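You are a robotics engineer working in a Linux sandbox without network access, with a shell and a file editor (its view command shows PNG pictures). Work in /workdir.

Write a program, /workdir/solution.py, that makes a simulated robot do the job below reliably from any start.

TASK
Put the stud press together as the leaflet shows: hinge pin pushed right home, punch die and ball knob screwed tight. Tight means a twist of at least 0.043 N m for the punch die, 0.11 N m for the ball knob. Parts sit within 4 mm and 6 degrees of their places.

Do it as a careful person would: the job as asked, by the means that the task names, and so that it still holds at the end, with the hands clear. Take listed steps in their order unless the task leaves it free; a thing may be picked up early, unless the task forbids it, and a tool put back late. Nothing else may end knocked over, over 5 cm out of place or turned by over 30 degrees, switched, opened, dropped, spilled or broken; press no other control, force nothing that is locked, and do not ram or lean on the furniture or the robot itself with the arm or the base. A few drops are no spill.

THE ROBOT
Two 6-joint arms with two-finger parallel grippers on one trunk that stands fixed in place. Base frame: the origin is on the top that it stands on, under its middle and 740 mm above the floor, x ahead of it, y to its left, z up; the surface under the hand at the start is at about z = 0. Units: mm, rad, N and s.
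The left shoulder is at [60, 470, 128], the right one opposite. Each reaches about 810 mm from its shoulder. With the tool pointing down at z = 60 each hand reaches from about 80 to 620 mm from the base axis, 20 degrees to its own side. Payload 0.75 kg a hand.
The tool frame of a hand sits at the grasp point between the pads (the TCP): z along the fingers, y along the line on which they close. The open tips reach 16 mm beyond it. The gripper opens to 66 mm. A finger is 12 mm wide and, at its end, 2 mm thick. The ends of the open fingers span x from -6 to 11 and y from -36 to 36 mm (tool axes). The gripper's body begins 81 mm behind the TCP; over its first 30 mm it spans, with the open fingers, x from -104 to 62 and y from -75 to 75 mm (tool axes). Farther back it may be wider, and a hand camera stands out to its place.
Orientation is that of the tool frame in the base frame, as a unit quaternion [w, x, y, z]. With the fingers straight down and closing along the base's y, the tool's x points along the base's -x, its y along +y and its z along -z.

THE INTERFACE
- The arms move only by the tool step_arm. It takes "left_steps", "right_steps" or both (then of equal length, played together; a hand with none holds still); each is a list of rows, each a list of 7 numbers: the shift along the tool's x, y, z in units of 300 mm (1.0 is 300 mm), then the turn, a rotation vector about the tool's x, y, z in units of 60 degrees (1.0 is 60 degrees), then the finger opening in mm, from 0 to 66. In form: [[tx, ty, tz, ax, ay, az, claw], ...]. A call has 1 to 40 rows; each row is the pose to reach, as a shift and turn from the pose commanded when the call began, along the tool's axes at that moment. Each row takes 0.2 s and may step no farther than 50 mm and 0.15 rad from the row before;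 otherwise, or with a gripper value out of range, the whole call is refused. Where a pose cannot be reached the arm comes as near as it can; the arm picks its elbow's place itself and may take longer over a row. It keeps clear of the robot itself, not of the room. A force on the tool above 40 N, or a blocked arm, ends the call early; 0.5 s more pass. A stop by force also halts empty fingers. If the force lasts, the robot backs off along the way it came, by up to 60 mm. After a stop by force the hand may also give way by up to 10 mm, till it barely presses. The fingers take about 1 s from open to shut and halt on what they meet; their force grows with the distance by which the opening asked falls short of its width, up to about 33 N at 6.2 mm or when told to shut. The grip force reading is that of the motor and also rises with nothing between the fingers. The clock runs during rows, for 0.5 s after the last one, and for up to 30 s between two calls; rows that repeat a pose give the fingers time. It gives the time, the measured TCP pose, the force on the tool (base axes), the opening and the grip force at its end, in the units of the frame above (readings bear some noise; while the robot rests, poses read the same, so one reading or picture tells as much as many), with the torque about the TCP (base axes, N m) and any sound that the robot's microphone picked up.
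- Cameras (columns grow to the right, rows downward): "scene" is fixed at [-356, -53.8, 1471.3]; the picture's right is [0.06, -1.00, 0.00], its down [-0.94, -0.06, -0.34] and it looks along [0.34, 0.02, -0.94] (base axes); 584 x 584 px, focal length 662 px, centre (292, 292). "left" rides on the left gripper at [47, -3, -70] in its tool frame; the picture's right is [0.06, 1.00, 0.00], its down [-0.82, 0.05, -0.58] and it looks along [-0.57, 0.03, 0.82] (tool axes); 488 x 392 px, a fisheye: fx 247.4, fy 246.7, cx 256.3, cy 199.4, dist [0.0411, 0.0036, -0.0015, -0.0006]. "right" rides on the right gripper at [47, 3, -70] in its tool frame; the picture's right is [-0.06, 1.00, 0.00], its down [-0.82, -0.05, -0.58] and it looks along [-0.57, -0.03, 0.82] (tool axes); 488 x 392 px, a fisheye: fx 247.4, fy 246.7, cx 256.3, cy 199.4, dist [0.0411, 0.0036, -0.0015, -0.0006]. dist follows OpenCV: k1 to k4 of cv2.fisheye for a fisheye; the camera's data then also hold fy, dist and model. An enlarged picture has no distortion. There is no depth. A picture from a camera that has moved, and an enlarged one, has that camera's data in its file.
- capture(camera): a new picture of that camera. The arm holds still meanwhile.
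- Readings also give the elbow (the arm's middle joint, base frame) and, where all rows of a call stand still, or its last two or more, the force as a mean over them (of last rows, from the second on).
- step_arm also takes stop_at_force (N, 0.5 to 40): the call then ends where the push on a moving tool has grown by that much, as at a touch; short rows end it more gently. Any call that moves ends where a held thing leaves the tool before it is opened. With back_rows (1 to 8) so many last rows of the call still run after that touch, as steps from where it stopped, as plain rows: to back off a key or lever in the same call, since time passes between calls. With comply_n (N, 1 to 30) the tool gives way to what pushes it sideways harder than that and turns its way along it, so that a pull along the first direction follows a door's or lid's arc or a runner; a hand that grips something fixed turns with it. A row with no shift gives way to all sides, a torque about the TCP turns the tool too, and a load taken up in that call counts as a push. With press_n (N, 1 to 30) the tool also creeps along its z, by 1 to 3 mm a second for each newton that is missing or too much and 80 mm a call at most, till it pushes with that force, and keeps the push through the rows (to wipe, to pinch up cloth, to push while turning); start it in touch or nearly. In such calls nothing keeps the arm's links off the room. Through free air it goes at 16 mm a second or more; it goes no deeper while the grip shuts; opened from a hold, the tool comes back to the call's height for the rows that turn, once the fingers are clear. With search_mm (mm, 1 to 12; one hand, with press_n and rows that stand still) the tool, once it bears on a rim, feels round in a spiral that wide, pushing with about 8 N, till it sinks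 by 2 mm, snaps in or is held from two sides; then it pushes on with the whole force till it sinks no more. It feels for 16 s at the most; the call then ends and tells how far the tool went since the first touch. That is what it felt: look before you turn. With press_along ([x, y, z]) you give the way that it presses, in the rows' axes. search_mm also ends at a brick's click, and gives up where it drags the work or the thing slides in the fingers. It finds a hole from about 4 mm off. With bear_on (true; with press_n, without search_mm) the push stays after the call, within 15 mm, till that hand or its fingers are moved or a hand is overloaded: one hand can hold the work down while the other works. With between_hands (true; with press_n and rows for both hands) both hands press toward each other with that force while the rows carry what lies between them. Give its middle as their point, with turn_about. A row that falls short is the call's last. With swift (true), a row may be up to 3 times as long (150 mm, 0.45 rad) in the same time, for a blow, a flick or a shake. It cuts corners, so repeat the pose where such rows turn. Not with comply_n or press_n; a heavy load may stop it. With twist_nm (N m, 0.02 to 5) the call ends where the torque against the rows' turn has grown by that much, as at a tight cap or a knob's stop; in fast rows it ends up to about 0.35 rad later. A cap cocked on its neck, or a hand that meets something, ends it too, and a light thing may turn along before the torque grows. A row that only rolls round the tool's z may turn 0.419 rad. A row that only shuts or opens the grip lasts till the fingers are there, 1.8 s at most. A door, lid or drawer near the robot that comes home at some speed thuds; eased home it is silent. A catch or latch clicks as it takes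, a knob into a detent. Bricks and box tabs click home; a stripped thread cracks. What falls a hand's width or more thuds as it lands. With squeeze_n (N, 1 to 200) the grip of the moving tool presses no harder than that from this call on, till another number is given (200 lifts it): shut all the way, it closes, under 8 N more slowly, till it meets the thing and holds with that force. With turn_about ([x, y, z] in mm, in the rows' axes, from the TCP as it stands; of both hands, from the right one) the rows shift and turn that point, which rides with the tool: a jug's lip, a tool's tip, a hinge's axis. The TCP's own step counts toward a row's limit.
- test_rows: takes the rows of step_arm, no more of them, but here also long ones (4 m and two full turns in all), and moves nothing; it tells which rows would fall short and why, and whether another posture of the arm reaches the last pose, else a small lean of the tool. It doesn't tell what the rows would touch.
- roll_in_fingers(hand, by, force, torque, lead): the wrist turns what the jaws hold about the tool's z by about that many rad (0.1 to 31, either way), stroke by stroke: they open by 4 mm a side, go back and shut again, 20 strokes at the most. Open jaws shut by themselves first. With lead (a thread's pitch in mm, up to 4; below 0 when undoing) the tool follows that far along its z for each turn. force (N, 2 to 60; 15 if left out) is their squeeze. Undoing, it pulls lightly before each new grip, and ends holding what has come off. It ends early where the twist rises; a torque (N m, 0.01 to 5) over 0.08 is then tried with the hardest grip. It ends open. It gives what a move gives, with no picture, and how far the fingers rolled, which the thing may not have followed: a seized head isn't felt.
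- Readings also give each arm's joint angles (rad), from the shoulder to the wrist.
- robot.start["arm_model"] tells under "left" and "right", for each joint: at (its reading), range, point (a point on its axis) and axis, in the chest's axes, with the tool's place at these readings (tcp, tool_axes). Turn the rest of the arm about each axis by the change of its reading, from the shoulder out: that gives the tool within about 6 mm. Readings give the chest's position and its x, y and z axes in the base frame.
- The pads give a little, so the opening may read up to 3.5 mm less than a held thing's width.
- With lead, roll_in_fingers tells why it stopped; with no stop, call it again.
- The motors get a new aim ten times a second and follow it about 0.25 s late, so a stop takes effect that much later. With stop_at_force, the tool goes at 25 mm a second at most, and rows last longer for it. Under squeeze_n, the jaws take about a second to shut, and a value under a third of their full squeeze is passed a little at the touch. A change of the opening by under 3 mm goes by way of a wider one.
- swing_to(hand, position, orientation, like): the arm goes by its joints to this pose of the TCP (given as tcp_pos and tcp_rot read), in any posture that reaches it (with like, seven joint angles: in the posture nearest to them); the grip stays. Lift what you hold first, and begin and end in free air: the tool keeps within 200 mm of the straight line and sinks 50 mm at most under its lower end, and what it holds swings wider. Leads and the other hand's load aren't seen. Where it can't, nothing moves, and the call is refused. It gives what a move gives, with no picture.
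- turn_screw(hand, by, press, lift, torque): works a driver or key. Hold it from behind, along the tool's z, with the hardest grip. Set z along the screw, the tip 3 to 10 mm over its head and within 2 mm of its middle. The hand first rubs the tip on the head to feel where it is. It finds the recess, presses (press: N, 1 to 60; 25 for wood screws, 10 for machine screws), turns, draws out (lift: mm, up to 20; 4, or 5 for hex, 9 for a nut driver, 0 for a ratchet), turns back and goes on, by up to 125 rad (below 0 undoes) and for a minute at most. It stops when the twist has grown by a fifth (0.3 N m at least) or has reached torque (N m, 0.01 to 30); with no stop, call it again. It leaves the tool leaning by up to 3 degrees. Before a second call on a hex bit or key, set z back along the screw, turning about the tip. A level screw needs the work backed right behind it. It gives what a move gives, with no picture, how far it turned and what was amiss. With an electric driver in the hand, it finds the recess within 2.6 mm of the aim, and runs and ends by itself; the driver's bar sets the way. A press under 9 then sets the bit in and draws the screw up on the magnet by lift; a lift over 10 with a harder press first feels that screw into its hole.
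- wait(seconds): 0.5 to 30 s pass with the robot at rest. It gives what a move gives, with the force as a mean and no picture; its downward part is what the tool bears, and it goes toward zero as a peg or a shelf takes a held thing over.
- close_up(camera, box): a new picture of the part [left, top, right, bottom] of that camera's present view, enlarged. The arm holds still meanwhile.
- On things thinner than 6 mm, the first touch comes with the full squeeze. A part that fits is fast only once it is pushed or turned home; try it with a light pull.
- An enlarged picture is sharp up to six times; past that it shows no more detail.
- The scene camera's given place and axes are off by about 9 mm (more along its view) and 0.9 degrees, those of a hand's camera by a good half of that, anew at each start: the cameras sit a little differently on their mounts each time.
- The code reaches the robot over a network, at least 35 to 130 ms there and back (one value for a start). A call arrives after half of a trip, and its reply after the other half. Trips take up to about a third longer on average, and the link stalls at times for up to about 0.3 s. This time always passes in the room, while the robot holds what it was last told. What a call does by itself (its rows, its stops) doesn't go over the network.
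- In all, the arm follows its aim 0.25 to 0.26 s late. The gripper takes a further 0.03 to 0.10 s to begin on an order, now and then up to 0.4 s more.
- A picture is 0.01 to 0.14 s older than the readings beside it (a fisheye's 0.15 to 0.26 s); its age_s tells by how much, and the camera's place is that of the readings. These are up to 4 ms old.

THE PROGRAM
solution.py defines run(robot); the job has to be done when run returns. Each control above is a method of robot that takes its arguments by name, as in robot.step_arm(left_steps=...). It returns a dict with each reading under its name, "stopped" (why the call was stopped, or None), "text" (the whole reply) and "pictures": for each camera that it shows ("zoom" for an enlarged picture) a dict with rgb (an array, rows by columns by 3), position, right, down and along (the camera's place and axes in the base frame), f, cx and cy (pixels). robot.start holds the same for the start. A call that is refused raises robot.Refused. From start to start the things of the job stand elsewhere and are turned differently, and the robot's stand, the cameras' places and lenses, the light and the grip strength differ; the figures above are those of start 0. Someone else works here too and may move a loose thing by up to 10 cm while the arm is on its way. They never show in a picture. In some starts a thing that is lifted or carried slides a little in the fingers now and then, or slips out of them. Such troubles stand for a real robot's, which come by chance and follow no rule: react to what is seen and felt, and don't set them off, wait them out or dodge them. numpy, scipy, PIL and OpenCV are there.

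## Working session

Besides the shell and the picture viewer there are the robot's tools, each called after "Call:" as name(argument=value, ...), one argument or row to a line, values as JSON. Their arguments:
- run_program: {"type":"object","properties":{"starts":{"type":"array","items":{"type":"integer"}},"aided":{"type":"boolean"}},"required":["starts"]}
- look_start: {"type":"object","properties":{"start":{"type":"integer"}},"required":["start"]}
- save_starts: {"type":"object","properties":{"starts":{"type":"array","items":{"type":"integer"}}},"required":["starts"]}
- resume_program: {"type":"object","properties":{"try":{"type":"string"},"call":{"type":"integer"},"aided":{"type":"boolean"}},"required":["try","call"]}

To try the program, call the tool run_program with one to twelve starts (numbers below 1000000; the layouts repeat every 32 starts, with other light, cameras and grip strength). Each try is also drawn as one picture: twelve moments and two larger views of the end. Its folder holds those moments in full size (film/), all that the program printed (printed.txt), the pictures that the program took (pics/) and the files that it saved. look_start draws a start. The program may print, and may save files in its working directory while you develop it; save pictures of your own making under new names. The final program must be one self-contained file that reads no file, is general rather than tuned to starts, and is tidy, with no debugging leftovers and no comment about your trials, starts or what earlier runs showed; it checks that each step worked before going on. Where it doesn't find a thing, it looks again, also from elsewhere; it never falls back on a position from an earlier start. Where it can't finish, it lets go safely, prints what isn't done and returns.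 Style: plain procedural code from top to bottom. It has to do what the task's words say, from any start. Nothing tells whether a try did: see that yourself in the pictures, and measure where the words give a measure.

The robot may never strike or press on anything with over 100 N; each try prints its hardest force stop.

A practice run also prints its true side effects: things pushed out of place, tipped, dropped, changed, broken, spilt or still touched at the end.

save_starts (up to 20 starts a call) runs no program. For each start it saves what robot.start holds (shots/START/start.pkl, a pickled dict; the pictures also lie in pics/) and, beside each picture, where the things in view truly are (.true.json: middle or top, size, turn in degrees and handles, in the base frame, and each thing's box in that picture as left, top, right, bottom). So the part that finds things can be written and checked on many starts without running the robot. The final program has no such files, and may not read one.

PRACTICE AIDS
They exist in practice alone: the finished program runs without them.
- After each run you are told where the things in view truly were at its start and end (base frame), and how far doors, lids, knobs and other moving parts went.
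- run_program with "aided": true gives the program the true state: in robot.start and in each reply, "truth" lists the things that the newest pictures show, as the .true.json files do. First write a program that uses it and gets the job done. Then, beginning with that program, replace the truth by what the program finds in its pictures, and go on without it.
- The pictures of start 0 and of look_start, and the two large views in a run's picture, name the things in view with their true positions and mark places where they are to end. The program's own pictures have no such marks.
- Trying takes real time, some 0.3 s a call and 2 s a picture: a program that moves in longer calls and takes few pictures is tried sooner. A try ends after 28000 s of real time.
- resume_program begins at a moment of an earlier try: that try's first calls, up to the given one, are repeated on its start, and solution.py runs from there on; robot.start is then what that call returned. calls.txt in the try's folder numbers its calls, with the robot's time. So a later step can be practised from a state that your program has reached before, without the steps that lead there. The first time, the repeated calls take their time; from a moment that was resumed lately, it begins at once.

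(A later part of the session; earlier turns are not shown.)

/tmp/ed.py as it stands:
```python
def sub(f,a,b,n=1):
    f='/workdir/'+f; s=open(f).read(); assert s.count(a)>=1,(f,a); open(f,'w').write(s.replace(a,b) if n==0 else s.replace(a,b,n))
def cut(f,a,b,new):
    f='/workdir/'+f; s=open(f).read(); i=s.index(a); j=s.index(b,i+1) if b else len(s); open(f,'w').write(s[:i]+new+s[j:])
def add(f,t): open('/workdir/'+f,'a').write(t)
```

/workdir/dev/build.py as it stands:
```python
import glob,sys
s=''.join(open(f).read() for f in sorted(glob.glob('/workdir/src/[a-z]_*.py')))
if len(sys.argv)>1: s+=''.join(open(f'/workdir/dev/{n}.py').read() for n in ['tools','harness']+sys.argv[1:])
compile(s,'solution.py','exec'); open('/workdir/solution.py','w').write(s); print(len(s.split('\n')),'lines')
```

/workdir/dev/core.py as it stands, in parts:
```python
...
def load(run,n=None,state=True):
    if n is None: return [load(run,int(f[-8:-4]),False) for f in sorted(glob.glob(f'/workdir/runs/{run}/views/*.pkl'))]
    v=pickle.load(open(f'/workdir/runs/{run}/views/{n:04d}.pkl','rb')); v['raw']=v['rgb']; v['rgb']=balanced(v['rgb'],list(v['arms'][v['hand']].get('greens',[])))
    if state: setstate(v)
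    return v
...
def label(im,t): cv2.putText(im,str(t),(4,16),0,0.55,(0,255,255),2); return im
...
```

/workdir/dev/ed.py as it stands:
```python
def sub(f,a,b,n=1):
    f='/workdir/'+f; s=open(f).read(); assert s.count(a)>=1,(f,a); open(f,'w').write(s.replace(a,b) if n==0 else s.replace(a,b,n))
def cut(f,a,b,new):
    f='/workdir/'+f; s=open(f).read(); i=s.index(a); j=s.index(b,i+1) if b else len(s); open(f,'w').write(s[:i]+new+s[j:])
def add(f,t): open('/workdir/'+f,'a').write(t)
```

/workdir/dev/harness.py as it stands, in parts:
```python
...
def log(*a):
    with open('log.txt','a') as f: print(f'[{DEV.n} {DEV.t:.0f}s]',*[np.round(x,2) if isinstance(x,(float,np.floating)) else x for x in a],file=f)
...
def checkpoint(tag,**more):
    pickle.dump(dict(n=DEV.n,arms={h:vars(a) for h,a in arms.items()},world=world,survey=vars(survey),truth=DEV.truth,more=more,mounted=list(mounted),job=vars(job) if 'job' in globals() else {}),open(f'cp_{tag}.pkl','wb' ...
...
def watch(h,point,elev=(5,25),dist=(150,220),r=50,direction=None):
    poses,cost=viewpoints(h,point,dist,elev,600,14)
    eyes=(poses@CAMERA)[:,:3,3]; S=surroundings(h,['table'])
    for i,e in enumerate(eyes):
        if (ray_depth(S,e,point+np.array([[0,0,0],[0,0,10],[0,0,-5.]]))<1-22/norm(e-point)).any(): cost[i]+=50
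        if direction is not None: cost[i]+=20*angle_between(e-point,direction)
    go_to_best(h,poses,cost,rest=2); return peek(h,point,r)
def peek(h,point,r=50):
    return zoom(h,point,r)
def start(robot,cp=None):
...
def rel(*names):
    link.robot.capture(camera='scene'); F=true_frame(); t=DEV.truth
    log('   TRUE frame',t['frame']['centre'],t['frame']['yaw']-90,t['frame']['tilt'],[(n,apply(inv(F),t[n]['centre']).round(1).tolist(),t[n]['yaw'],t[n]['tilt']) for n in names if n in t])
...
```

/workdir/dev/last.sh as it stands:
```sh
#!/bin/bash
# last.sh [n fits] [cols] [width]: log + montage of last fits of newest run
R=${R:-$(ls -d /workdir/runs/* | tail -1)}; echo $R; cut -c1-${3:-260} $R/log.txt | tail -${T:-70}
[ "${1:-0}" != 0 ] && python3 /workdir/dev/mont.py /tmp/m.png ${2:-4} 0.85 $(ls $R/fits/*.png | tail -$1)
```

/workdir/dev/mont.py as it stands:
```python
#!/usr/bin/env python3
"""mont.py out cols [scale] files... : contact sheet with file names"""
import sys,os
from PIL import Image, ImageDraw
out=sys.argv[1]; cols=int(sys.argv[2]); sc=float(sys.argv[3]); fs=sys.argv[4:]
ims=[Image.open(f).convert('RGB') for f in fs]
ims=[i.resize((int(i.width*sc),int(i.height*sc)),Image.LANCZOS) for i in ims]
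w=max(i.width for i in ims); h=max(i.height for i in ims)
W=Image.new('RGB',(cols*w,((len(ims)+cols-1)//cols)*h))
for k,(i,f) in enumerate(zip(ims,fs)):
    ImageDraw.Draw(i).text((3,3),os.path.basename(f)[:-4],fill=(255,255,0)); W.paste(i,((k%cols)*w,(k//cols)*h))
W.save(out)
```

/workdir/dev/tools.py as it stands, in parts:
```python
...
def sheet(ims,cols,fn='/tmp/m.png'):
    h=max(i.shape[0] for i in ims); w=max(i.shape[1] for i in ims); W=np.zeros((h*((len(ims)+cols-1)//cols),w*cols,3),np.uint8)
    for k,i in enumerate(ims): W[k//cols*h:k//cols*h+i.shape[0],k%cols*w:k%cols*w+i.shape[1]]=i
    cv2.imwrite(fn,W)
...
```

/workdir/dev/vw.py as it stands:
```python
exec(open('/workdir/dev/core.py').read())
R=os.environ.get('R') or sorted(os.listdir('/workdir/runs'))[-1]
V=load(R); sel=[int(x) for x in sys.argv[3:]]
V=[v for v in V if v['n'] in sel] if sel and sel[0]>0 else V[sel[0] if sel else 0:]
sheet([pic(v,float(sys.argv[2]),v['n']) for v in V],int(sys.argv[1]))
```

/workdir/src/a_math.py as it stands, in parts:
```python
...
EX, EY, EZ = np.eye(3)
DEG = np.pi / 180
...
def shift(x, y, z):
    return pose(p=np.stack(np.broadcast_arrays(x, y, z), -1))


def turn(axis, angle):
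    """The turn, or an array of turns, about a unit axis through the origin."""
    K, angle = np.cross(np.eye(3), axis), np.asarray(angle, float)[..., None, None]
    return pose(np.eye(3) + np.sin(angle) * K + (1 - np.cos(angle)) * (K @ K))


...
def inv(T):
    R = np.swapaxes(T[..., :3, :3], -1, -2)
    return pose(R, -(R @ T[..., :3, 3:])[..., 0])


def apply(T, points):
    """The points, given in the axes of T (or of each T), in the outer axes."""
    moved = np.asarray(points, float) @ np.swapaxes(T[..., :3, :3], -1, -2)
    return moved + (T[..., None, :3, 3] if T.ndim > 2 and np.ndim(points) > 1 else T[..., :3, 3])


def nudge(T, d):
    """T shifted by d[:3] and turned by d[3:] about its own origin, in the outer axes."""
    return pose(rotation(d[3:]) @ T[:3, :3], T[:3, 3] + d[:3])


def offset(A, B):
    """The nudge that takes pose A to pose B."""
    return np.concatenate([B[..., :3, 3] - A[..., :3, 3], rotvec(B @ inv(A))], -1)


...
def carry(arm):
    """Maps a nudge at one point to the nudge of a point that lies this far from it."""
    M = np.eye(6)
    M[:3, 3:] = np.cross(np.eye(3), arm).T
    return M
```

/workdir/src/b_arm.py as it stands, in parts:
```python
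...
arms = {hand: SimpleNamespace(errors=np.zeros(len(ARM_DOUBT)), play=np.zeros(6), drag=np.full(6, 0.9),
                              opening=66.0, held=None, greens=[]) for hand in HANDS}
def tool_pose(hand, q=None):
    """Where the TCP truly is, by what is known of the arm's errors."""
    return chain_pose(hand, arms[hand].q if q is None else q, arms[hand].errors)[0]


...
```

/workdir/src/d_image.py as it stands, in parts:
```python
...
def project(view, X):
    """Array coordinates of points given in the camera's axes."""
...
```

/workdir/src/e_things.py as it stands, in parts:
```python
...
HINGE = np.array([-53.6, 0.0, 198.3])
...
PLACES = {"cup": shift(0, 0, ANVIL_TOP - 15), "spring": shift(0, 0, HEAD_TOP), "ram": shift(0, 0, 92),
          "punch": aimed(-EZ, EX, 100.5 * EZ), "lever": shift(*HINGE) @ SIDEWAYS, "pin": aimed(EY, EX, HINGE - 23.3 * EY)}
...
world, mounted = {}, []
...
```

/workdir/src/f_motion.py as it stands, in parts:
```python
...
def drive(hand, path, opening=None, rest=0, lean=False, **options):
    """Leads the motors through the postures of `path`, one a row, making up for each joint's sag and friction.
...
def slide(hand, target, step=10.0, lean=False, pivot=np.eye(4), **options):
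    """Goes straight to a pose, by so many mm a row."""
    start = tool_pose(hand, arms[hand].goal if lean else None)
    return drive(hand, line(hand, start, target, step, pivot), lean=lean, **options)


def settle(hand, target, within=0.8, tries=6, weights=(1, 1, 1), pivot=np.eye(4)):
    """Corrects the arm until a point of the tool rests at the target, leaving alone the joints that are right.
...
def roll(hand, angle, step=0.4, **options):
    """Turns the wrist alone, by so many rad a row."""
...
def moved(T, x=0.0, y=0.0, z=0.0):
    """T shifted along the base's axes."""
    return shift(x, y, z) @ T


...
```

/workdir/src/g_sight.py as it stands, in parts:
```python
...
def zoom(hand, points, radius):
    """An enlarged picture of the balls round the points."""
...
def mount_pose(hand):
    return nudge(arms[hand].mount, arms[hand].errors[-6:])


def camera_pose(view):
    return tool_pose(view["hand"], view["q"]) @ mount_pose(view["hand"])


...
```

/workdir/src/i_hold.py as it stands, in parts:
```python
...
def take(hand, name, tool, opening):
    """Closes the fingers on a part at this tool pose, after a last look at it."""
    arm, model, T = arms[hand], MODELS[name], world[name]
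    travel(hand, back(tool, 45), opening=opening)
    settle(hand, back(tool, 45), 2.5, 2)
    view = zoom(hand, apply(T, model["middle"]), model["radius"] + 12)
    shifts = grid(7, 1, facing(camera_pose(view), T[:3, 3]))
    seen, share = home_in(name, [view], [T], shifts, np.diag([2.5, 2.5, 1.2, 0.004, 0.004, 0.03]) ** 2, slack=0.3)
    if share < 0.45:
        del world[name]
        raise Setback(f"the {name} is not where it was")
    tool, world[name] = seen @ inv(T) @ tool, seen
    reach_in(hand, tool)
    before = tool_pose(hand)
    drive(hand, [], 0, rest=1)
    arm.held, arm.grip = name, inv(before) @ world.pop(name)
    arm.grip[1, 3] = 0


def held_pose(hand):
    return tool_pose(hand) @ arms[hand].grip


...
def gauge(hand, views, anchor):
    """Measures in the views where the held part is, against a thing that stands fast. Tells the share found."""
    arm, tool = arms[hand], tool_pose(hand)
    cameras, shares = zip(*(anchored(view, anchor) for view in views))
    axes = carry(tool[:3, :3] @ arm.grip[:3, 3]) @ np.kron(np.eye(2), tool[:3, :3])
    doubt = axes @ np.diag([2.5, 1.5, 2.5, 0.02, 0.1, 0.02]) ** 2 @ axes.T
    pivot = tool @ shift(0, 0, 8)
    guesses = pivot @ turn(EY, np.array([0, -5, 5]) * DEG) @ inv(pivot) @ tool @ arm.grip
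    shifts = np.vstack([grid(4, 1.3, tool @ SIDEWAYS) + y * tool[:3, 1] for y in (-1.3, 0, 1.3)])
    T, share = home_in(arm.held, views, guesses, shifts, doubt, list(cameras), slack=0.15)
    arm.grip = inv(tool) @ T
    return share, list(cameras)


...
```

View /tmp/m.png

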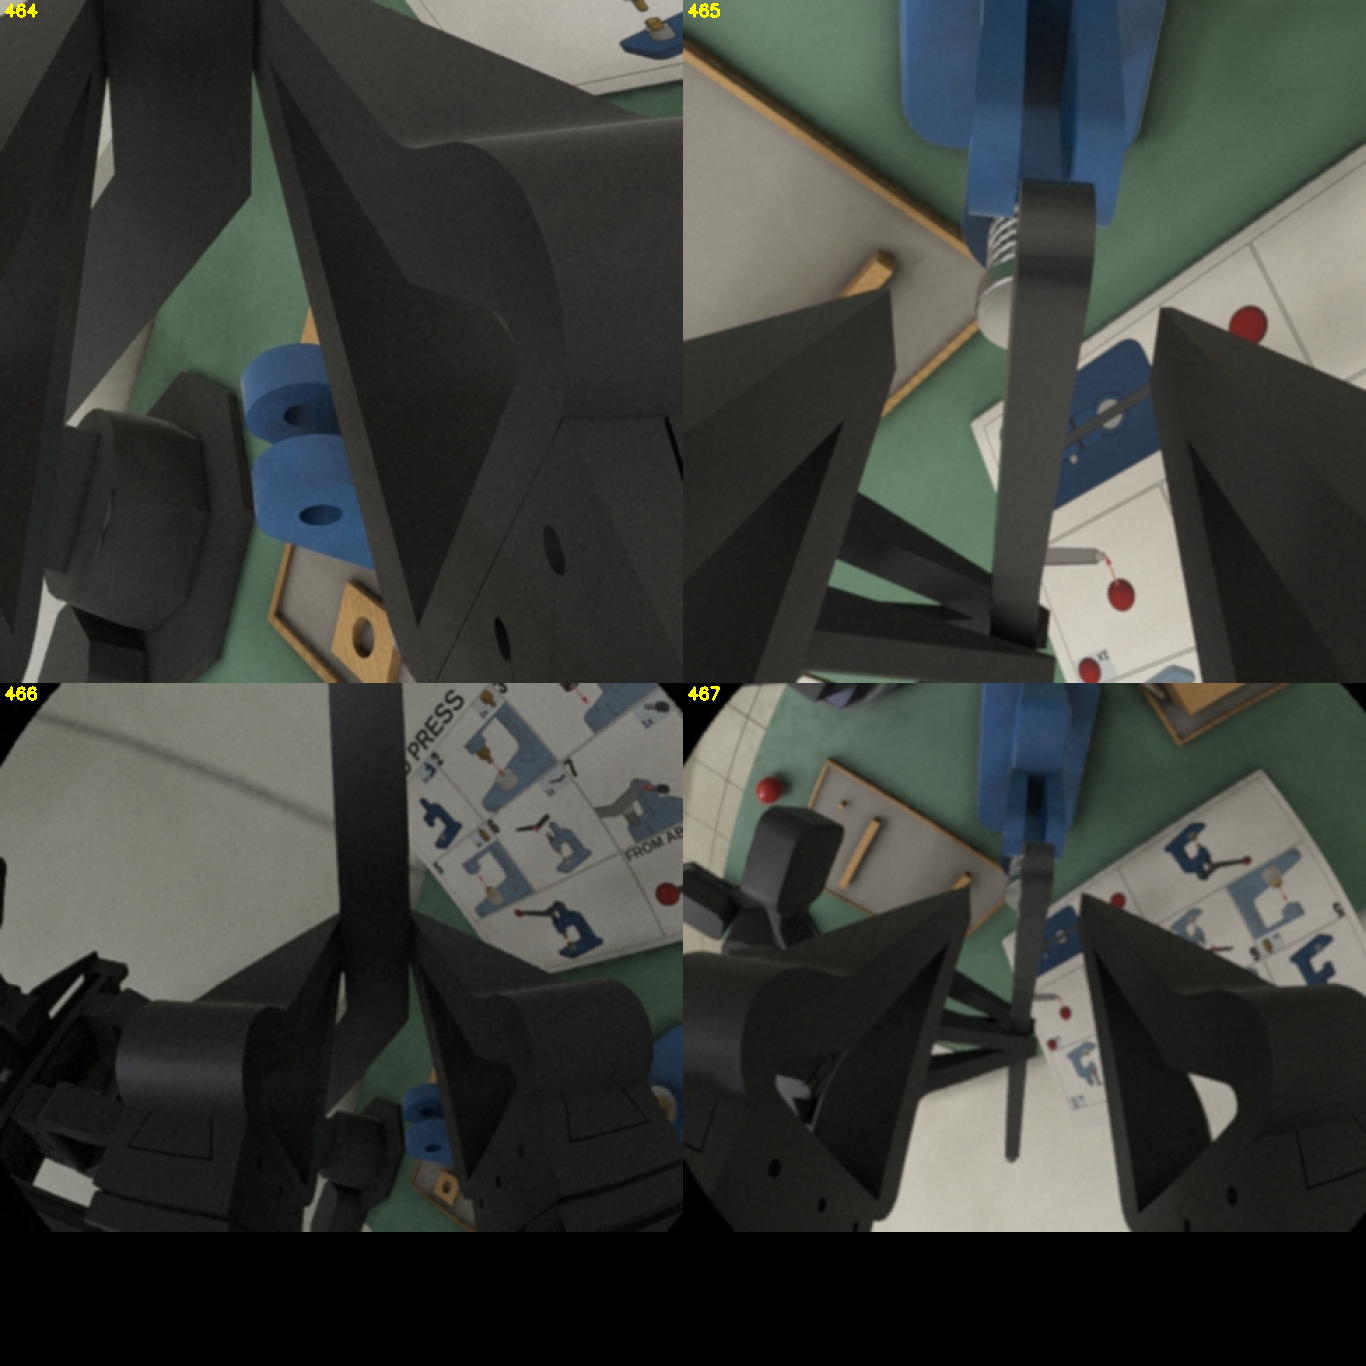

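```bash
cd /workdir && cat > /tmp/e.py <<'EOF'
exec(open('/workdir/dev/ed.py').read())
sub('src/i_hold.py','''    before = tool_pose(hand)
    drive(hand, [], 0, rest=1)
    arm.held, arm.grip = name, inv(before) @ world.pop(name)
    arm.grip[1, 3] = 0
''','''    miss = offset(np.eye(4), inv(tool_pose(hand)) @ tool)
    drive(hand, [], 0, rest=1)
    arm.held, arm.grip = name, nudge(np.eye(4), miss * (1, 0, 1, 0, 1, 0)) @ inv(tool) @ world.pop(name)
''')
EOF
python3 /tmp/e.py
cat > dev/exp17.py <<'EOF'
def lp(h,tag=''):
    a=arms[h]; F=world['frame']; d=offset(F@PLACES['lever'],held_pose(h))
    log(tag,'eye',(d[:3]@F[:3,:3]).round(1),'rot',(d[3:]@F[:3,:3]/DEG).round(1),'lag',(offset(tool_pose(h),tool_pose(h,a.goal))[:3]@F[:3,:3]).round(1),'F',(a.force@F[:3,:3]).round(1),'gap',a.gap)
def run(robot):
    start(robot,'/workdir/runs/036_start12/cp_leverover.pkl'); h='right'; arm=arms[h]; L='left'
    F=world['frame']; place=F@PLACES['lever']
    g=shift(95,10,0)@turn(EZ,30*DEG)@turn(EX,np.pi)@shift(0,0,-4); arm.grip=inv(g); lp(h)
    P=apply(F,HINGE+np.array([[0,0,13],[0,0,25],[30,0,40],[-12,0,5]]))
    tool=lambda z,T=place: moved(T,z=z)@inv(arm.grip)
    slide(h,tool(28),8); settle(h,tool(28),1.5,4,pivot=arm.grip); lp(h,'settled'); rel('lever')
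    watch(L,P[1],(5,35),(160,220),70,F[:3,1])
    views=[zoom(L,[P[0],apply(held_pose(h),(80,0,0))],30)]
    watch(L,P[1],(30,75),(140,200),70,-F[:3,0]*0.6+0.8*EZ)
    views+=[zoom(L,[P[0],apply(held_pose(h),(80,0,0))],30)]
    log(gauge(h,views,'frame')[0]); lp(h,'gauged'); checkpoint('leverline')
    for k in range(6):
        settle(h,tool(26),0.4,5,(1,1,0.4),arm.grip); lp(h,'hover')
        slide(h,tool(15),2,pivot=arm.grip); lp(h,'TRY')
        v=zoom(L,[P[0],apply(held_pose(h),(80,0,0))],30); log(gauge(h,[v],'frame')[0]); lp(h,'gauged')
        if held_pose(h)[2,3]<place[2,3]+18.5: break
        slide(h,moved(tool_pose(h),z=6),3)
    else: return
    for z in (8,1):
        slide(h,tool(z),2,pivot=arm.grip); lp(h,'down')
    v=zoom(L,[P[0],apply(held_pose(h),(80,0,0))],30)
    watch(L,place[:3,3],(-3,6),(110,150),30,F[:3,1])
    views=[v,zoom(L,[P[0],apply(held_pose(h),(80,0,0))],30)]; log(gauge(h,views,'frame')[0]); lp(h,'gauged')
    settle(h,tool(0),0.5,5,pivot=arm.grip); lp(h,'settled'); peek(L,place[:3,3],20); rel('lever'); checkpoint('leverin')
EOF
python3 dev/build.py exp17
```

```text
1882 lines
```

Call:
resume_program(
  try="036_start12",
  call=467,
  aided=true,
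)

```text
start 12: the program ran to its end; ended at 895 s after 56 calls; force stops 0; side effects: press lever is still touched; picture: runs/037_start12/film.png
truly, at the start (base frame, mm): stud press frame middle [230.0, 49.0, 105.0], turned 88.0 degrees; cup die middle [159.0, 269.0, 46.0], turned -92.0 degrees; return spring middle [156.0, 199.0, 61.0], turned -92.0 degrees; ram middle [2.0, 270.0, 48.0], turned -70.0 degrees; press lever middle [191.0, -204.0, 23.0], turned -67.0 degrees; hinge pin middle [202.0, 157.0, 16.0], turned -75.0 degrees; punch die middle [7.0, 183.0, 15.0], turned 9.0 degrees; ball knob middle [-15.0, -192.0, 16.0], turned 115.0 degrees; die tray middle [172.0, 233.0, 29.0], turned -92.0 degrees; stud press leaflet middle [460.0, 14.0, 133.0], turned -89.0 degrees; lever tray middle [179.0, -198.0, 9.0], turned -85.0 degrees
truly, at the end (base frame, mm): stud press frame middle [195.0, 31.0, 105.0], turned 40.0 degrees; cup die middle [217.0, 4.0, 35.0], turned 72.0 degrees; return spring middle [218.0, 4.0, 165.0], turned 60.0 degrees; ram middle [218.0, 4.0, 140.0], turned 55.0 degrees; press lever middle [242.0, -29.0, 251.0], turned 40.0 degrees; hinge pin middle [201.0, 158.0, 16.0], turned -75.0 degrees; ball knob middle [-15.0, -192.0, 16.0], turned 115.0 degrees; stud press leaflet middle [460.0, 14.0, 133.0], turned -89.0 degrees; lever tray middle [179.0, -198.0, 9.0], turned -85.0 degrees; die tray middle [171.0, 234.0, 29.0], turned -92.0 degrees
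```

```bash
cd /workdir && T=100 dev/last.sh 8 4 220; cat $(ls -d runs/* | tail -1)/settle.txt; cp /tmp/m.png /tmp/m1.png; python3 dev/vw.py 2 1.1 -2
```

```text
/workdir/runs/037_start12
[467 828s]  eye [-18.8   0.4  62.5] rot [-0.  -0.7 -0.3] lag [0.1 0.4 1.2] F [-0.4  0.6  0.4] gap 18.5
[468 830s] settled eye [-0.6 -0.  27.9] rot [ 0.4 -0.1  0.2] lag [ 0.6 -0.2 -0.1] F [-1.6  0.7  0.8] gap 18.5
[469 830s]    TRUE frame [195.0, 31.0, 105.0] -50.0 0 [('lever', [37.2, 2.1, 256.0], 41.0, 60)]
[475 842s]      fit frame [472] 0.7 moved [ 1.4  0.7 -0.7 -0.   0.1  0.1]
[475 842s]      fit frame [475] 0.83 moved [0.  1.8 0.6 0.  0.1 0.1]
[475 842s]      fit lever [472, 475] 0.83 moved [-2.2  3.  -0.4 -1.3  1.   1. ]
[475 842s] 0.83
[475 842s] gauged eye [-3.3  0.4 24.7] rot [-1.5 -0.6  1.2] lag [-0.3 -0.5  2.5] F [-0.6 -0.6 -0.5] gap 18.5
[475 842s] CHECKPOINT leverline call 475 real 76
[480 847s] hover eye [ 0.2  0.5 26. ] rot [-0.2  0.  -0. ] lag [-0.2 -0.5  0.3] F [ 3.9 -2.7 -3. ] gap 18.5
[481 849s] TRY eye [ 0.5  0.9 22.7] rot [ 0.8  1.1 -0.3] lag [-0.6 -0.2 -5.7] F [ 0.6 -0.2  3.6] gap 18.5
[482 849s]      fit frame [482] 0.8 moved [0.3 2.1 0.9 0.1 0.  0.1]
[482 849s]      fit lever [482] 0.78 moved [-0.3 -1.1 -0.8 -1.2  1.5  0.4]
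[482 849s] 0.78
[482 849s] gauged eye [ 1.2 -0.  21.9] rot [-1.1  1.1  0. ] lag [-0.6 -0.2 -5.7] F [ 0.6 -0.2  3.6] gap 18.5
[488 856s] hover eye [ 0.7 -0.3 26. ] rot [ 0.1 -0.1 -0.1] lag [-0.4  0.  -0.4] F [-4.8  4.4 -5. ] gap 18.5
[489 858s] TRY eye [-1.1 -0.2 21. ] rot [0.6 0.8 0.2] lag [ 1.  -0.1 -4.6] F [-0.8 -0.1  3.4] gap 18.5
[490 858s]      fit frame [490] 0.82 moved [0.4 1.9 0.7 0.1 0.1 0.1]
[490 858s]      fit lever [490] 0.77 moved [-0.2 -0.   0.  -1.   1.5  0.1]
[490 858s] 0.77
[490 858s] gauged eye [-1.2 -0.3 21.1] rot [-1.2  1.   0.3] lag [ 1.  -0.1 -4.6] F [-0.8 -0.1  3.4] gap 18.5
[496 865s] hover eye [-0.1 -0.1 25.5] rot [0.1 0.  0.1] lag [0.2 0.1 0.1] F [ 4.6 -2.8 -1.8] gap 18.5
[497 867s] TRY eye [-1.1 -0.9 20.6] rot [0.6 0.9 0.1] lag [ 1.   0.8 -4.1] F [-1.4  0.9  3.1] gap 18.5
[498 867s]      fit frame [498] 0.83 moved [0.2 2.  0.7 0.1 0.1 0.1]
[498 867s]      fit lever [498] 0.75 moved [-0.1 -0.5 -0.1 -1.1  1.7  0.1]
[498 867s] 0.75
[498 867s] gauged eye [-0.8 -1.3 20.5] rot [-1.3  1.1  0.1] lag [ 1.   0.8 -4.1] F [-1.4  0.9  3.1] gap 18.5
[504 874s] hover eye [-0.6 -0.1 25.5] rot [ 0.   0.1 -0.1] lag [0.6 0.1 0.3] F [ 1.7 -2.6 -0.6] gap 18.5
[505 876s] TRY eye [ 0.4  0.5 20.7] rot [ 0.8  0.7 -0.4] lag [-0.4  0.3 -4.5] F [-1.9  1.   3.3] gap 18.5
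[506 876s]      fit frame [506] 0.84 moved [0.2 1.9 0.8 0.1 0.1 0.1]
[506 876s]      fit lever [506] 0.82 moved [-0.1 -0.  -0.1 -0.4  0.7  0. ]
[506 876s] 0.82
[506 876s] gauged eye [ 0.3  0.4 20.6] rot [-0.   0.9 -0.4] lag [-0.4  0.3 -4.5] F [-1.9  1.   3.3] gap 18.5
[512 882s] hover eye [ 0.1  0.8 26.8] rot [ 0.  -0.  -0.2] lag [-0.3 -0.2 -0.7] F [-1.  -0.1 -6.9] gap 18.5
[513 884s] TRY eye [ 0.2  0.6 20.5] rot [ 0.6  0.8 -0.1] lag [-0.4 -0.4 -4. ] F [-3.   1.2  4.3] gap 18.5
[514 884s]      fit frame [514] 0.82 moved [0.1 1.7 0.8 0.1 0.1 0.1]
[514 884s]      fit lever [514] 0.78 moved [-0.3 -0.2 -0.5 -0.6  0.7  0.1]
[514 884s] 0.78
[514 884s] gauged eye [ 0.2  0.2 20.1] rot [-0.4  0.9 -0. ] lag [-0.4 -0.4 -4. ] F [-3.   1.2  4.3] gap 18.5
[520 892s] hover eye [ 0.6  0.1 26.2] rot [-0.3  0.  -0.2] lag [-0.6  0.2  0.3] F [-5.4  4.7 -5.7] gap 18.5
[521 893s] TRY eye [-0.3  0.4 19.6] rot [ 0.5  0.7 -0.1] lag [ 0.2 -0.1 -3.3] F [-1.4  0.1  3.1] gap 18.5
[522 893s]      fit frame [522] 0.78 moved [ 0.4  1.1 -0.1  0.1  0.1  0.1]
[522 893s]      fit lever [522] 0.77 moved [-0.1  0.6  1.3  0.1  0.6 -0.1]
[522 893s] 0.77
[522 893s] gauged eye [-0.9  0.7 21. ] rot [ 0.   1.2 -0.2] lag [ 0.2 -0.1 -3.3] F [-1.4  0.1  3.1] gap 18.5
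468 r 1.5 4 0 True 0.6 0.6 [0.9  0.9  1.03 0.89 0.97 1.03]
475 r 0.4 5 5 False 3.4 0.5 [0.93 0.89 1.01 0.87 1.21 1.02]
483 r 0.4 5 5 False 2.5 0.7 [0.88 0.97 1.07 0.92 1.35 1.  ]
491 r 0.4 5 5 True 3.0 0.2 [0.88 1.02 0.97 0.78 1.11 0.98]
499 r 0.4 5 5 False 2.2 0.7 [0.98 1.13 0.97 0.93 1.32 0.92]
507 r 0.4 5 5 False 2.4 0.9 [0.98 1.13 0.97 0.73 1.16 1.16]
515 r 0.4 5 5 False 2.4 0.6 [0.99 1.13 1.02 0.56 1.17 1.08]
```

View /tmp/m1.png

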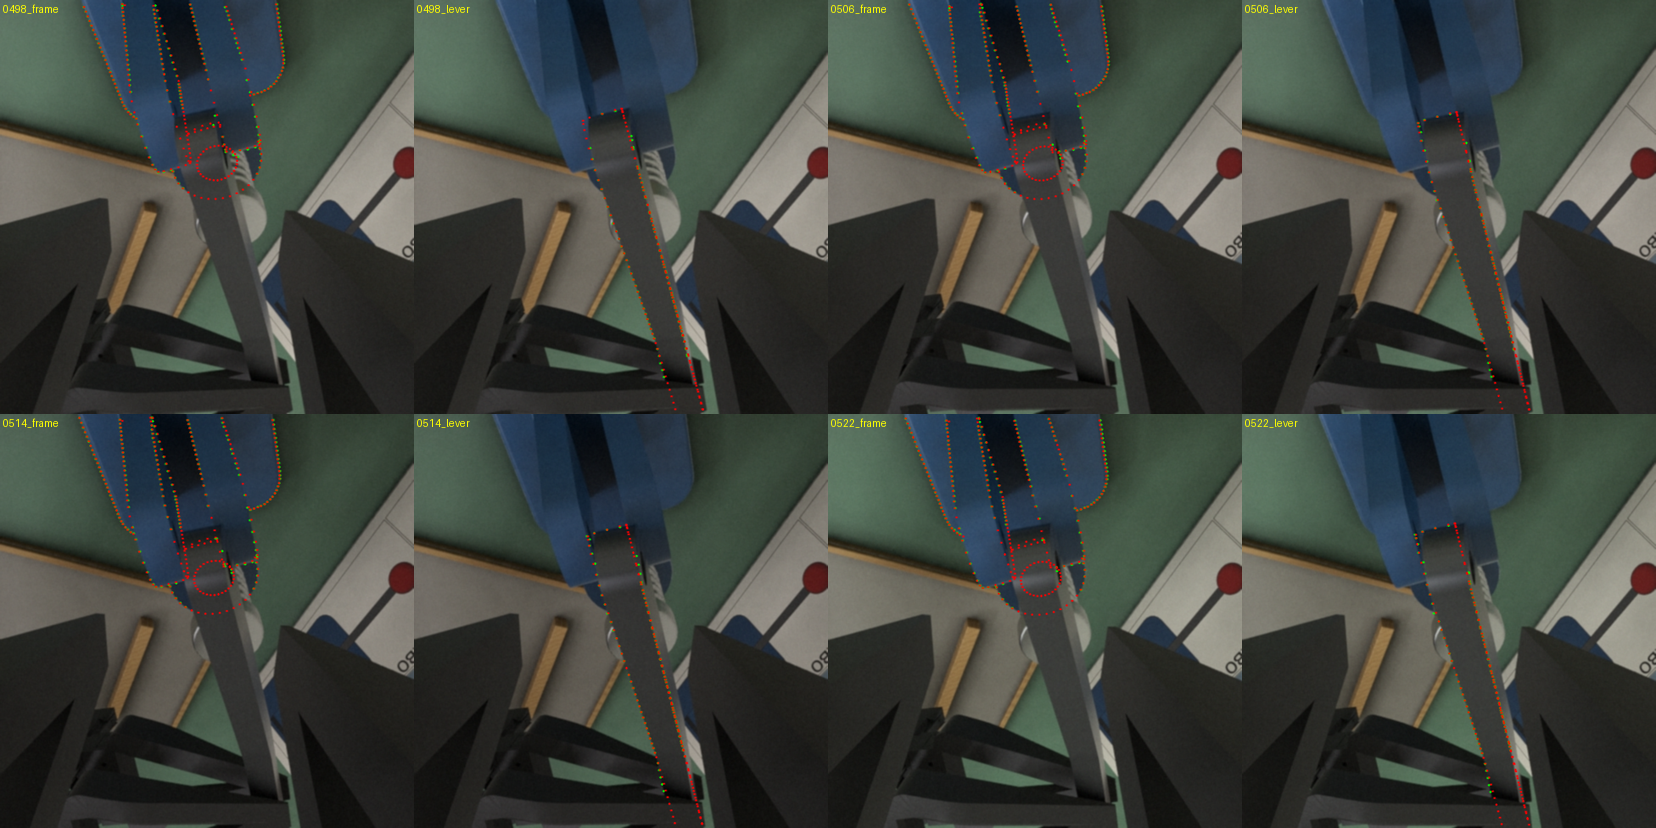

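```bash
cd /workdir && cat > /tmp/t.py <<'EOF'
exec(open('/workdir/dev/core.py').read())
ims=[]
for n in (472,475,482,490,498,506,514,522):
    v=load('037_start12',n); c=camera_pose(v); uv=project(v,apply(inv(c),apply(world['frame'],HINGE+[0,0,14])))
    x,y=np.int32(uv); r=75; im=np.clip(v['rgb']*1.6,0,255).astype(np.uint8)[max(y-r,0):y+r,max(x-r,0):x+r,::-1]
    ims.append(label(cv2.resize(im,(420,420),interpolation=cv2.INTER_CUBIC),n))
sheet(ims,4)
EOF
python3 /tmp/t.py
```

```text
(no output)
```

View /tmp/m.png

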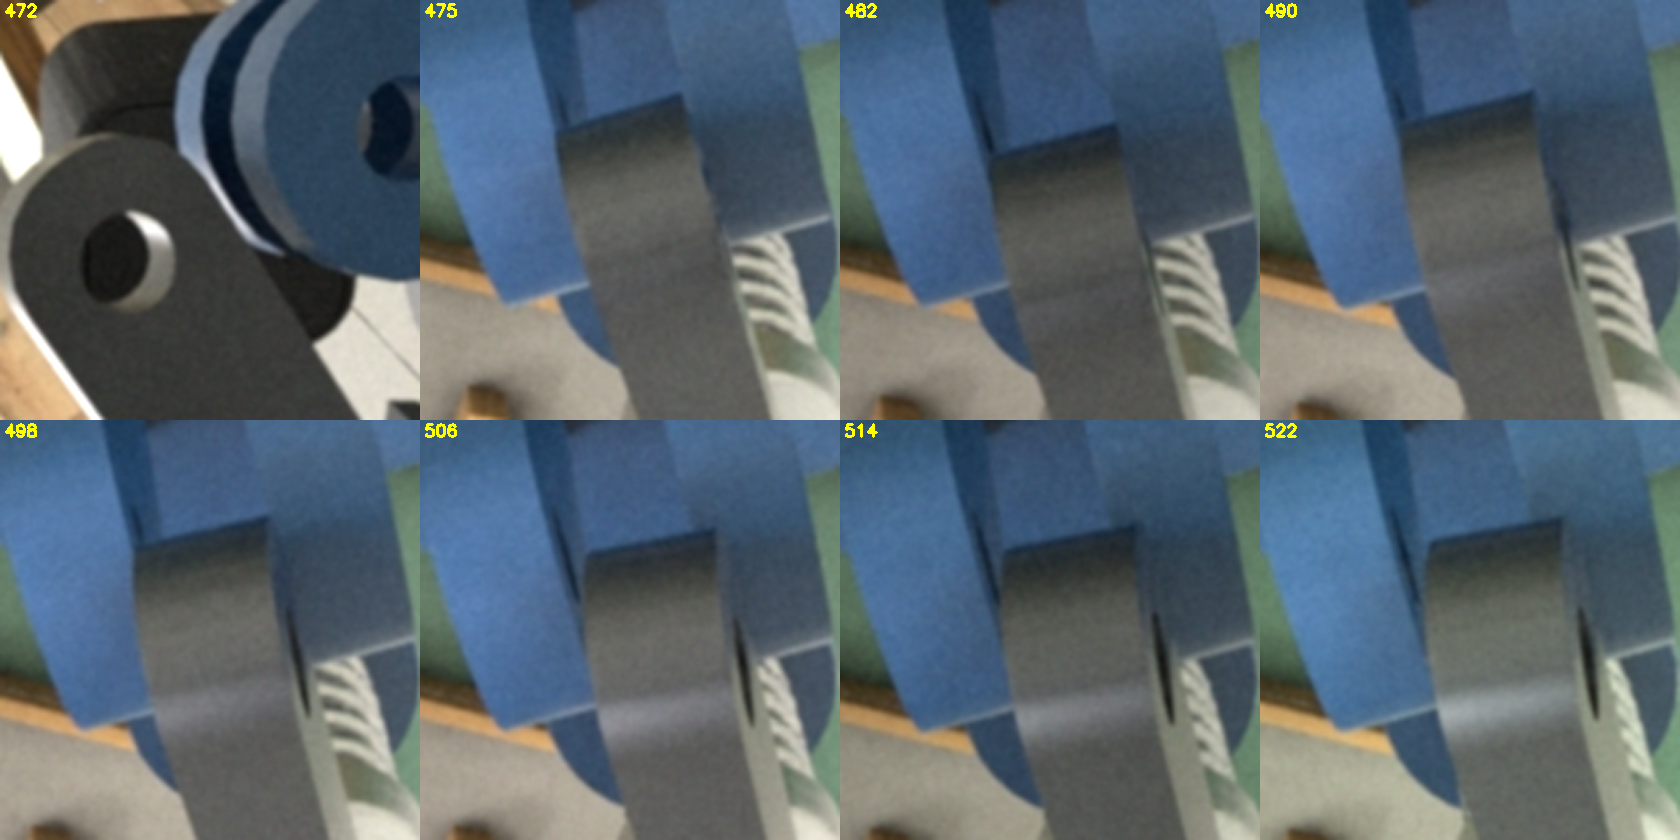

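```bash
cd /workdir && cat > /tmp/e.py <<'EOF'
exec(open('/workdir/dev/ed.py').read())
sub('src/i_hold.py','[2.5, 1.5, 2.5, 0.02, 0.1, 0.02]','[2.5, 1.5, 2.5, 0.002, 0.1, 0.004]')
sub('src/i_hold.py','axes = carry(tool[:3, :3] @ arm.grip[:3, 3])','axes = carry(tool[:3, :3] @ (arm.grip[:3, 3] - 6 * EZ))')
EOF
python3 /tmp/e.py
cat > dev/exp18.py <<'EOF'
def lp(h,tag=''):
    a=arms[h]; F=world['frame']; d=offset(F@PLACES['lever'],held_pose(h))
    log(tag,'eye',(d[:3]@F[:3,:3]).round(1),'rot',(d[3:]@F[:3,:3]/DEG).round(1),'lag',(offset(tool_pose(h),tool_pose(h,a.goal))[:3]@F[:3,:3]).round(1),'F',(a.force@F[:3,:3]).round(1),'gap',a.gap)
def run(robot):
    start(robot,'/workdir/runs/037_start12/cp_leverline.pkl'); h='right'; arm=arms[h]; L='left'
    F=world['frame']; place=F@PLACES['lever']
    g=shift(95,10,0)@turn(EZ,30*DEG)@turn(EX,np.pi)@shift(0,0,-4); arm.grip=inv(g); lp(h)
    P=apply(F,HINGE+np.array([[0,0,13],[0,0,25],[30,0,40],[-12,0,5]]))
    tool=lambda z,y=0: moved(place@shift(0,0,-y),z=z)@inv(arm.grip)
    see=lambda: zoom(L,[P[0],apply(held_pose(h),(80,0,0))],30)
    watch(L,P[1],(5,35),(160,220),70,F[:3,1]); views=[see()]
    for k in range(2): watch(L,P[1],(20,60),(130,180),70,-F[:3,0]*0.8+0.6*EZ)
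    log('eye of cam',apply(inv(F),(tool_pose(L)@mount_pose(L))[:3,3]).round())
    views+=[see()]
    log(gauge(h,views,'frame')[0]); lp(h,'gauged')
    for y in (0,0,0.4,-0.4,0.8,-0.8,0,0):
        settle(h,tool(27,y),0.3,6,0.15+0.85*np.abs(F[:3,1]),arm.grip); lp(h,'hover')
        gauge(h,[see()],'frame'); lp(h,f'   gauged {y}')
        roll(h,-0.13,0.03); lp(h,'TRY'); log('IN' if held_pose(h)[2,3]<place[2,3]+18.5 else 'miss'); see()
        roll(h,0.13,0.05)
    for k in range(6):
        settle(h,tool(27),0.3,6,0.15+0.85*np.abs(F[:3,1]),arm.grip); roll(h,-0.13,0.03); lp(h,'TRY')
        if held_pose(h)[2,3]<place[2,3]+18.5: break
        roll(h,0.13,0.05); gauge(h,[see()],'frame')
    else: return
    slide(h,tool(2),2,pivot=arm.grip); lp(h,'down')
    v=see()
    watch(L,place[:3,3],(-3,6),(110,150),30,F[:3,1])
    views=[v,see()]; log(gauge(h,views,'frame')[0]); lp(h,'gauged')
    settle(h,tool(0),0.5,5,pivot=arm.grip); lp(h,'settled'); peek(L,place[:3,3],20); rel('lever'); checkpoint('leverin')
EOF
python3 dev/build.py exp18
```

```text
1884 lines
```

Call:
resume_program(
  try="037_start12",
  call=475,
  aided=true,
)

```text
start 12: the program ran to its end; ended at 938 s after 86 calls; force stops 0; side effects: press lever is still touched; picture: runs/038_start12/film.png
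truly, at the start (base frame, mm): stud press frame middle [230.0, 49.0, 105.0], turned 88.0 degrees; cup die middle [159.0, 269.0, 46.0], turned -92.0 degrees; return spring middle [156.0, 199.0, 61.0], turned -92.0 degrees; ram middle [2.0, 270.0, 48.0], turned -70.0 degrees; press lever middle [191.0, -204.0, 23.0], turned -67.0 degrees; hinge pin middle [202.0, 157.0, 16.0], turned -75.0 degrees; punch die middle [7.0, 183.0, 15.0], turned 9.0 degrees; ball knob middle [-15.0, -192.0, 16.0], turned 115.0 degrees; die tray middle [172.0, 233.0, 29.0], turned -92.0 degrees; stud press leaflet middle [460.0, 14.0, 133.0], turned -89.0 degrees; lever tray middle [179.0, -198.0, 9.0], turned -85.0 degrees
truly, at the end (base frame, mm): stud press frame middle [195.0, 31.0, 105.0], turned 40.0 degrees; cup die middle [217.0, 4.0, 35.0], turned 72.0 degrees; return spring middle [218.0, 4.0, 165.0], turned 60.0 degrees; ram middle [218.0, 4.0, 140.0], turned 55.0 degrees; press lever middle [245.0, -28.0, 229.0], turned 40.0 degrees; hinge pin middle [201.0, 158.0, 16.0], turned -75.0 degrees; ball knob middle [-15.0, -192.0, 16.0], turned 115.0 degrees; die tray middle [171.0, 234.0, 29.0], turned -92.0 degrees; stud press leaflet middle [460.0, 14.0, 133.0], turned -89.0 degrees; lever tray middle [179.0, -198.0, 9.0], turned -85.0 degrees
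```

```bash
cd /workdir && T=100 dev/last.sh 4 4 220 | grep -v "fit frame"; cat $(ls -d runs/* | tail -1)/settle.txt; cp /tmp/m.png /tmp/m1.png; python3 dev/vw.py 2 1.1 -2
```

```text
/workdir/runs/038_start12
[475 842s]  eye [ 0.4  0.1 25.2] rot [ 0.1 -0.2  0.2] lag [-0.4 -0.5  2.4] F [-0.4 -0.5 -0.8] gap 18.5
[482 856s] eye of cam [-193.   16.  321.]
[483 856s]      fit lever [478, 483] 0.89 moved [-2.   3.8 -0.6 -0.5  0.2  0.9]
[483 856s] 0.89
[483 856s] gauged eye [-3.6  0.8 23.5] rot [-0.5 -0.5  1.2] lag [-0.6 -0.4  3.5] F [-0.1 -0.7 -1.8] gap 18.5
[485 859s] hover eye [-0.1  0.2 26.7] rot [ 0.2  0.2 -0.2] lag [ 0.   0.2 -0.8] F [ 0.3  0.7 -6.9] gap 18.5
[486 859s]      fit lever [486] 0.96 moved [-0.6  0.2  0.2  0.  -0.   0.2]
[486 859s]    gauged 0 eye [-0.6 -0.2 27. ] rot [ 0.2  0.2 -0.1] lag [ 0.   0.2 -0.8] F [ 0.3  0.7 -6.9] gap 18.5
[487 861s] TRY eye [ 1.  -0.5 15.6] rot [ 0.1 -7.  -0.2] lag [ 0.5  0.9 -1.9] F [-0.2  0.3 -8.2] gap 18.5
[487 861s] IN
[493 867s] hover eye [-0.4 -0.1 26.9] rot [-0.1  0.2  0.2] lag [ 0.2 -0.2  0.6] F [-5.   4.8 -4.5] gap 18.5
[494 867s]      fit lever [494] 0.94 moved [ 0.2  0.4  0.2  0.1 -0.1 -0.1]
[494 867s]    gauged 0 eye [-0.6  0.3 27.1] rot [0.1 0.2 0.1] lag [ 0.2 -0.2  0.6] F [-5.   4.8 -4.5] gap 18.5
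[495 869s] TRY eye [ 3.4  1.1 20.1] rot [ 0.6 -6.1 -0.5] lag [-2.1  0.1 -3.3] F [-3.   3.3 -3.1] gap 18.5
[495 869s] miss
[500 873s] hover eye [ 0.1  0.2 26.4] rot [0.  0.2 0.1] lag [-0.   0.  -0.1] F [-0.2 -0.1  0.2] gap 18.5
[501 873s]      fit lever [501] 0.97 moved [-0.2 -0.2  1.2  0.1 -0.   0.1]
[501 873s]    gauged 0.4 eye [ 0.1 -0.1 27.6] rot [0.2 0.3 0.2] lag [-0.   0.  -0.1] F [-0.2 -0.1  0.2] gap 18.5
[502 875s] TRY eye [ 1.1  0.4 14. ] rot [ 0.1 -6.7  0.2] lag [ 0.7 -0.4  1.4] F [ 2.  -0.4  0.1] gap 18.5
[502 875s] IN
[510 883s] hover eye [ 0.9 -0.2 27.7] rot [-0.2 -0.1 -0.3] lag [-0.9  0.   0.4] F [-0.2 -0.7 -8.1] gap 18.5
[511 883s]      fit lever [511] 0.96 moved [-0.5  0.  -0.3  0.   0.   0.2]
[511 883s]    gauged -0.4 eye [ 0.5 -0.6 27.5] rot [-0.2 -0.1 -0.1] lag [-0.9  0.   0.4] F [-0.2 -0.7 -8.1] gap 18.5
[512 885s] TRY eye [ 2.4 -0.1 16.2] rot [-0.5 -7.1 -0.3] lag [-0.9 -0.1 -0.5] F [-1.   1.3 -6.8] gap 18.5
[512 885s] IN
[520 893s] hover eye [-0.7  0.1 24.8] rot [-0.2 -0.   0.4] lag [0.7 0.2 1.5] F [ 3.8 -3.7 -2.2] gap 18.5
[521 893s]      fit lever [521] 0.92 moved [ 0.8  0.1  0.1  0.2 -0.1 -0.3]
[521 893s]    gauged 0.8 eye [-0.3  0.7 24.9] rot [-0.  0.  0.] lag [0.7 0.2 1.5] F [ 3.8 -3.7 -2.2] gap 18.5
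[522 895s] TRY eye [ 2.2  4.  20. ] rot [ 0.5 -5.8 -0.6] lag [-0.3 -1.8 -3.7] F [ 0.6 -1.1 -0.7] gap 18.8
[522 895s] miss
[527 899s] hover eye [-0.1 -0.9 25.8] rot [-0.   0.7  0.1] lag [0.  0.1 1.5] F [ 5.7 -3.  -0.8] gap 18.5
[528 899s]      fit lever [528] 0.93 moved [-1.2 -0.9  0.2 -0.2  0.4  0.8]
[528 899s]    gauged -0.8 eye [-0.2 -2.4 26.1] rot [-0.5  0.7  0.9] lag [0.  0.1 1.5] F [ 5.7 -3.  -0.8] gap 18.5
[529 902s] TRY eye [ 0.8 -0.4 20.1] rot [ 0.1 -5.4  0.5] lag [ 0.5 -1.2 -3.1] F [ 2.8 -1.8  0.2] gap 18.8
[529 902s] miss
[532 904s] hover eye [-0.2 -0.2 27.3] rot [-0.3  0.5  0.2] lag [ 0.1 -0.2  0.3] F [ 1.6  0.7 -0.1] gap 18.5
[533 904s]      fit lever [533] 0.93 moved [-0.7 -0.9 -0.  -0.3  0.4  0.5]
[533 904s]    gauged 0 eye [ 0.  -1.4 27.3] rot [-0.8  0.5  0.8] lag [ 0.1 -0.2  0.3] F [ 1.6  0.7 -0.1] gap 18.5
[534 906s] TRY eye [ 2.1 -0.9 18.2] rot [-0.2 -5.8  0.3] lag [-0.4  0.1 -1.6] F [ 3.  -1.8  0.5] gap 19.1
[534 906s] IN
[538 910s] hover eye [ 0.1  0.  26.8] rot [-0.1 -0.2  0. ] lag [0.  0.  0.1] F [ 5.  -3.5 -1.4] gap 18.5
[539 910s]      fit lever [539] 0.94 moved [-0.5  0.  -0.1 -0.1  0.1  0.1]
[539 910s]    gauged 0 eye [-0.3 -0.3 26.7] rot [-0.2 -0.1  0.1] lag [0.  0.  0.1] F [ 5.  -3.5 -1.4] gap 18.5
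[540 912s] TRY eye [ 0.3 -0.6 16.3] rot [-0.1 -7.1  0.1] lag [ 1.2  0.2 -1.4] F [ 3.1 -2.2 -2. ] gap 18.5
[540 912s] IN
[549 921s] TRY eye [ 0.6  0.2 15.9] rot [-0.1 -6.9 -0.1] lag [ 1.1 -0.1 -0.9] F [ 5.5 -2.5 -2.5] gap 18.5
[550 924s] down eye [ 1.2 -0.2  2.3] rot [-0.1 -0.4  0.1] lag [-1.2 -0.  -1. ] F [-1.9  0.3 -0.3] gap 18.5
[554 932s]      fit lever [551, 554] 0.78 moved [ 0.4 -1.4 -1.8 -0.5 -0.1  0.5]
[554 932s] 0.78
[554 932s] gauged eye [ 3.1 -0.6 -0.5] rot [-0.4 -0.8  0.6] lag [-1.7 -0.3 -0. ] F [ 0.2 -0.5  1.6] gap 18.5
[559 938s] settled eye [0.6 0.4 0.2] rot [ 0.  -0.1 -0. ] lag [-0.5  0.  -0.4] F [ 5.9 -4.   0. ] gap 18.5
[561 938s]    TRUE frame [195.0, 31.0, 105.0] -50.0 0 [('lever', [42.3, 0.4, 229.0], 40.0, 61)]
[561 938s] CHECKPOINT leverin call 561 real 171
483 r 0.3 6 2 True 2.7 0.1 [1.02 0.96 0.96 0.89 0.99 0.82]
489 r 0.3 6 4 True 1.2 0.3 [1.03 0.96 1.02 1.15 1.15 0.76]
497 r 0.3 6 3 True 2.0 0.2 [1.03 0.97 1.02 1.12 0.9  0.8 ]
504 r 0.3 6 6 False 0.7 0.7 [1.03 1.07 1.03 1.3  1.02 0.85]
514 r 0.3 6 6 False 1.1 0.9 [1.06 1.06 1.13 1.4  0.8  1.  ]
524 r 0.3 6 3 True 4.7 0.2 [0.94 1.01 1.09 1.04 0.71 0.78]
531 r 0.3 6 1 True 1.5 0.3 [0.94 1.02 1.09 0.98 0.71 0.87]
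536 r 0.3 6 2 True 0.9 0.1 [0.94 1.02 1.13 1.03 0.71 0.82]
542 r 0.3 6 6 True 1.4 0.3 [0.97 1.02 1.15 0.92 0.63 0.65]
554 r 0.5 5 5 False 3.2 0.8 [0.98 1.09 1.23 1.22 1.14 0.74]
```

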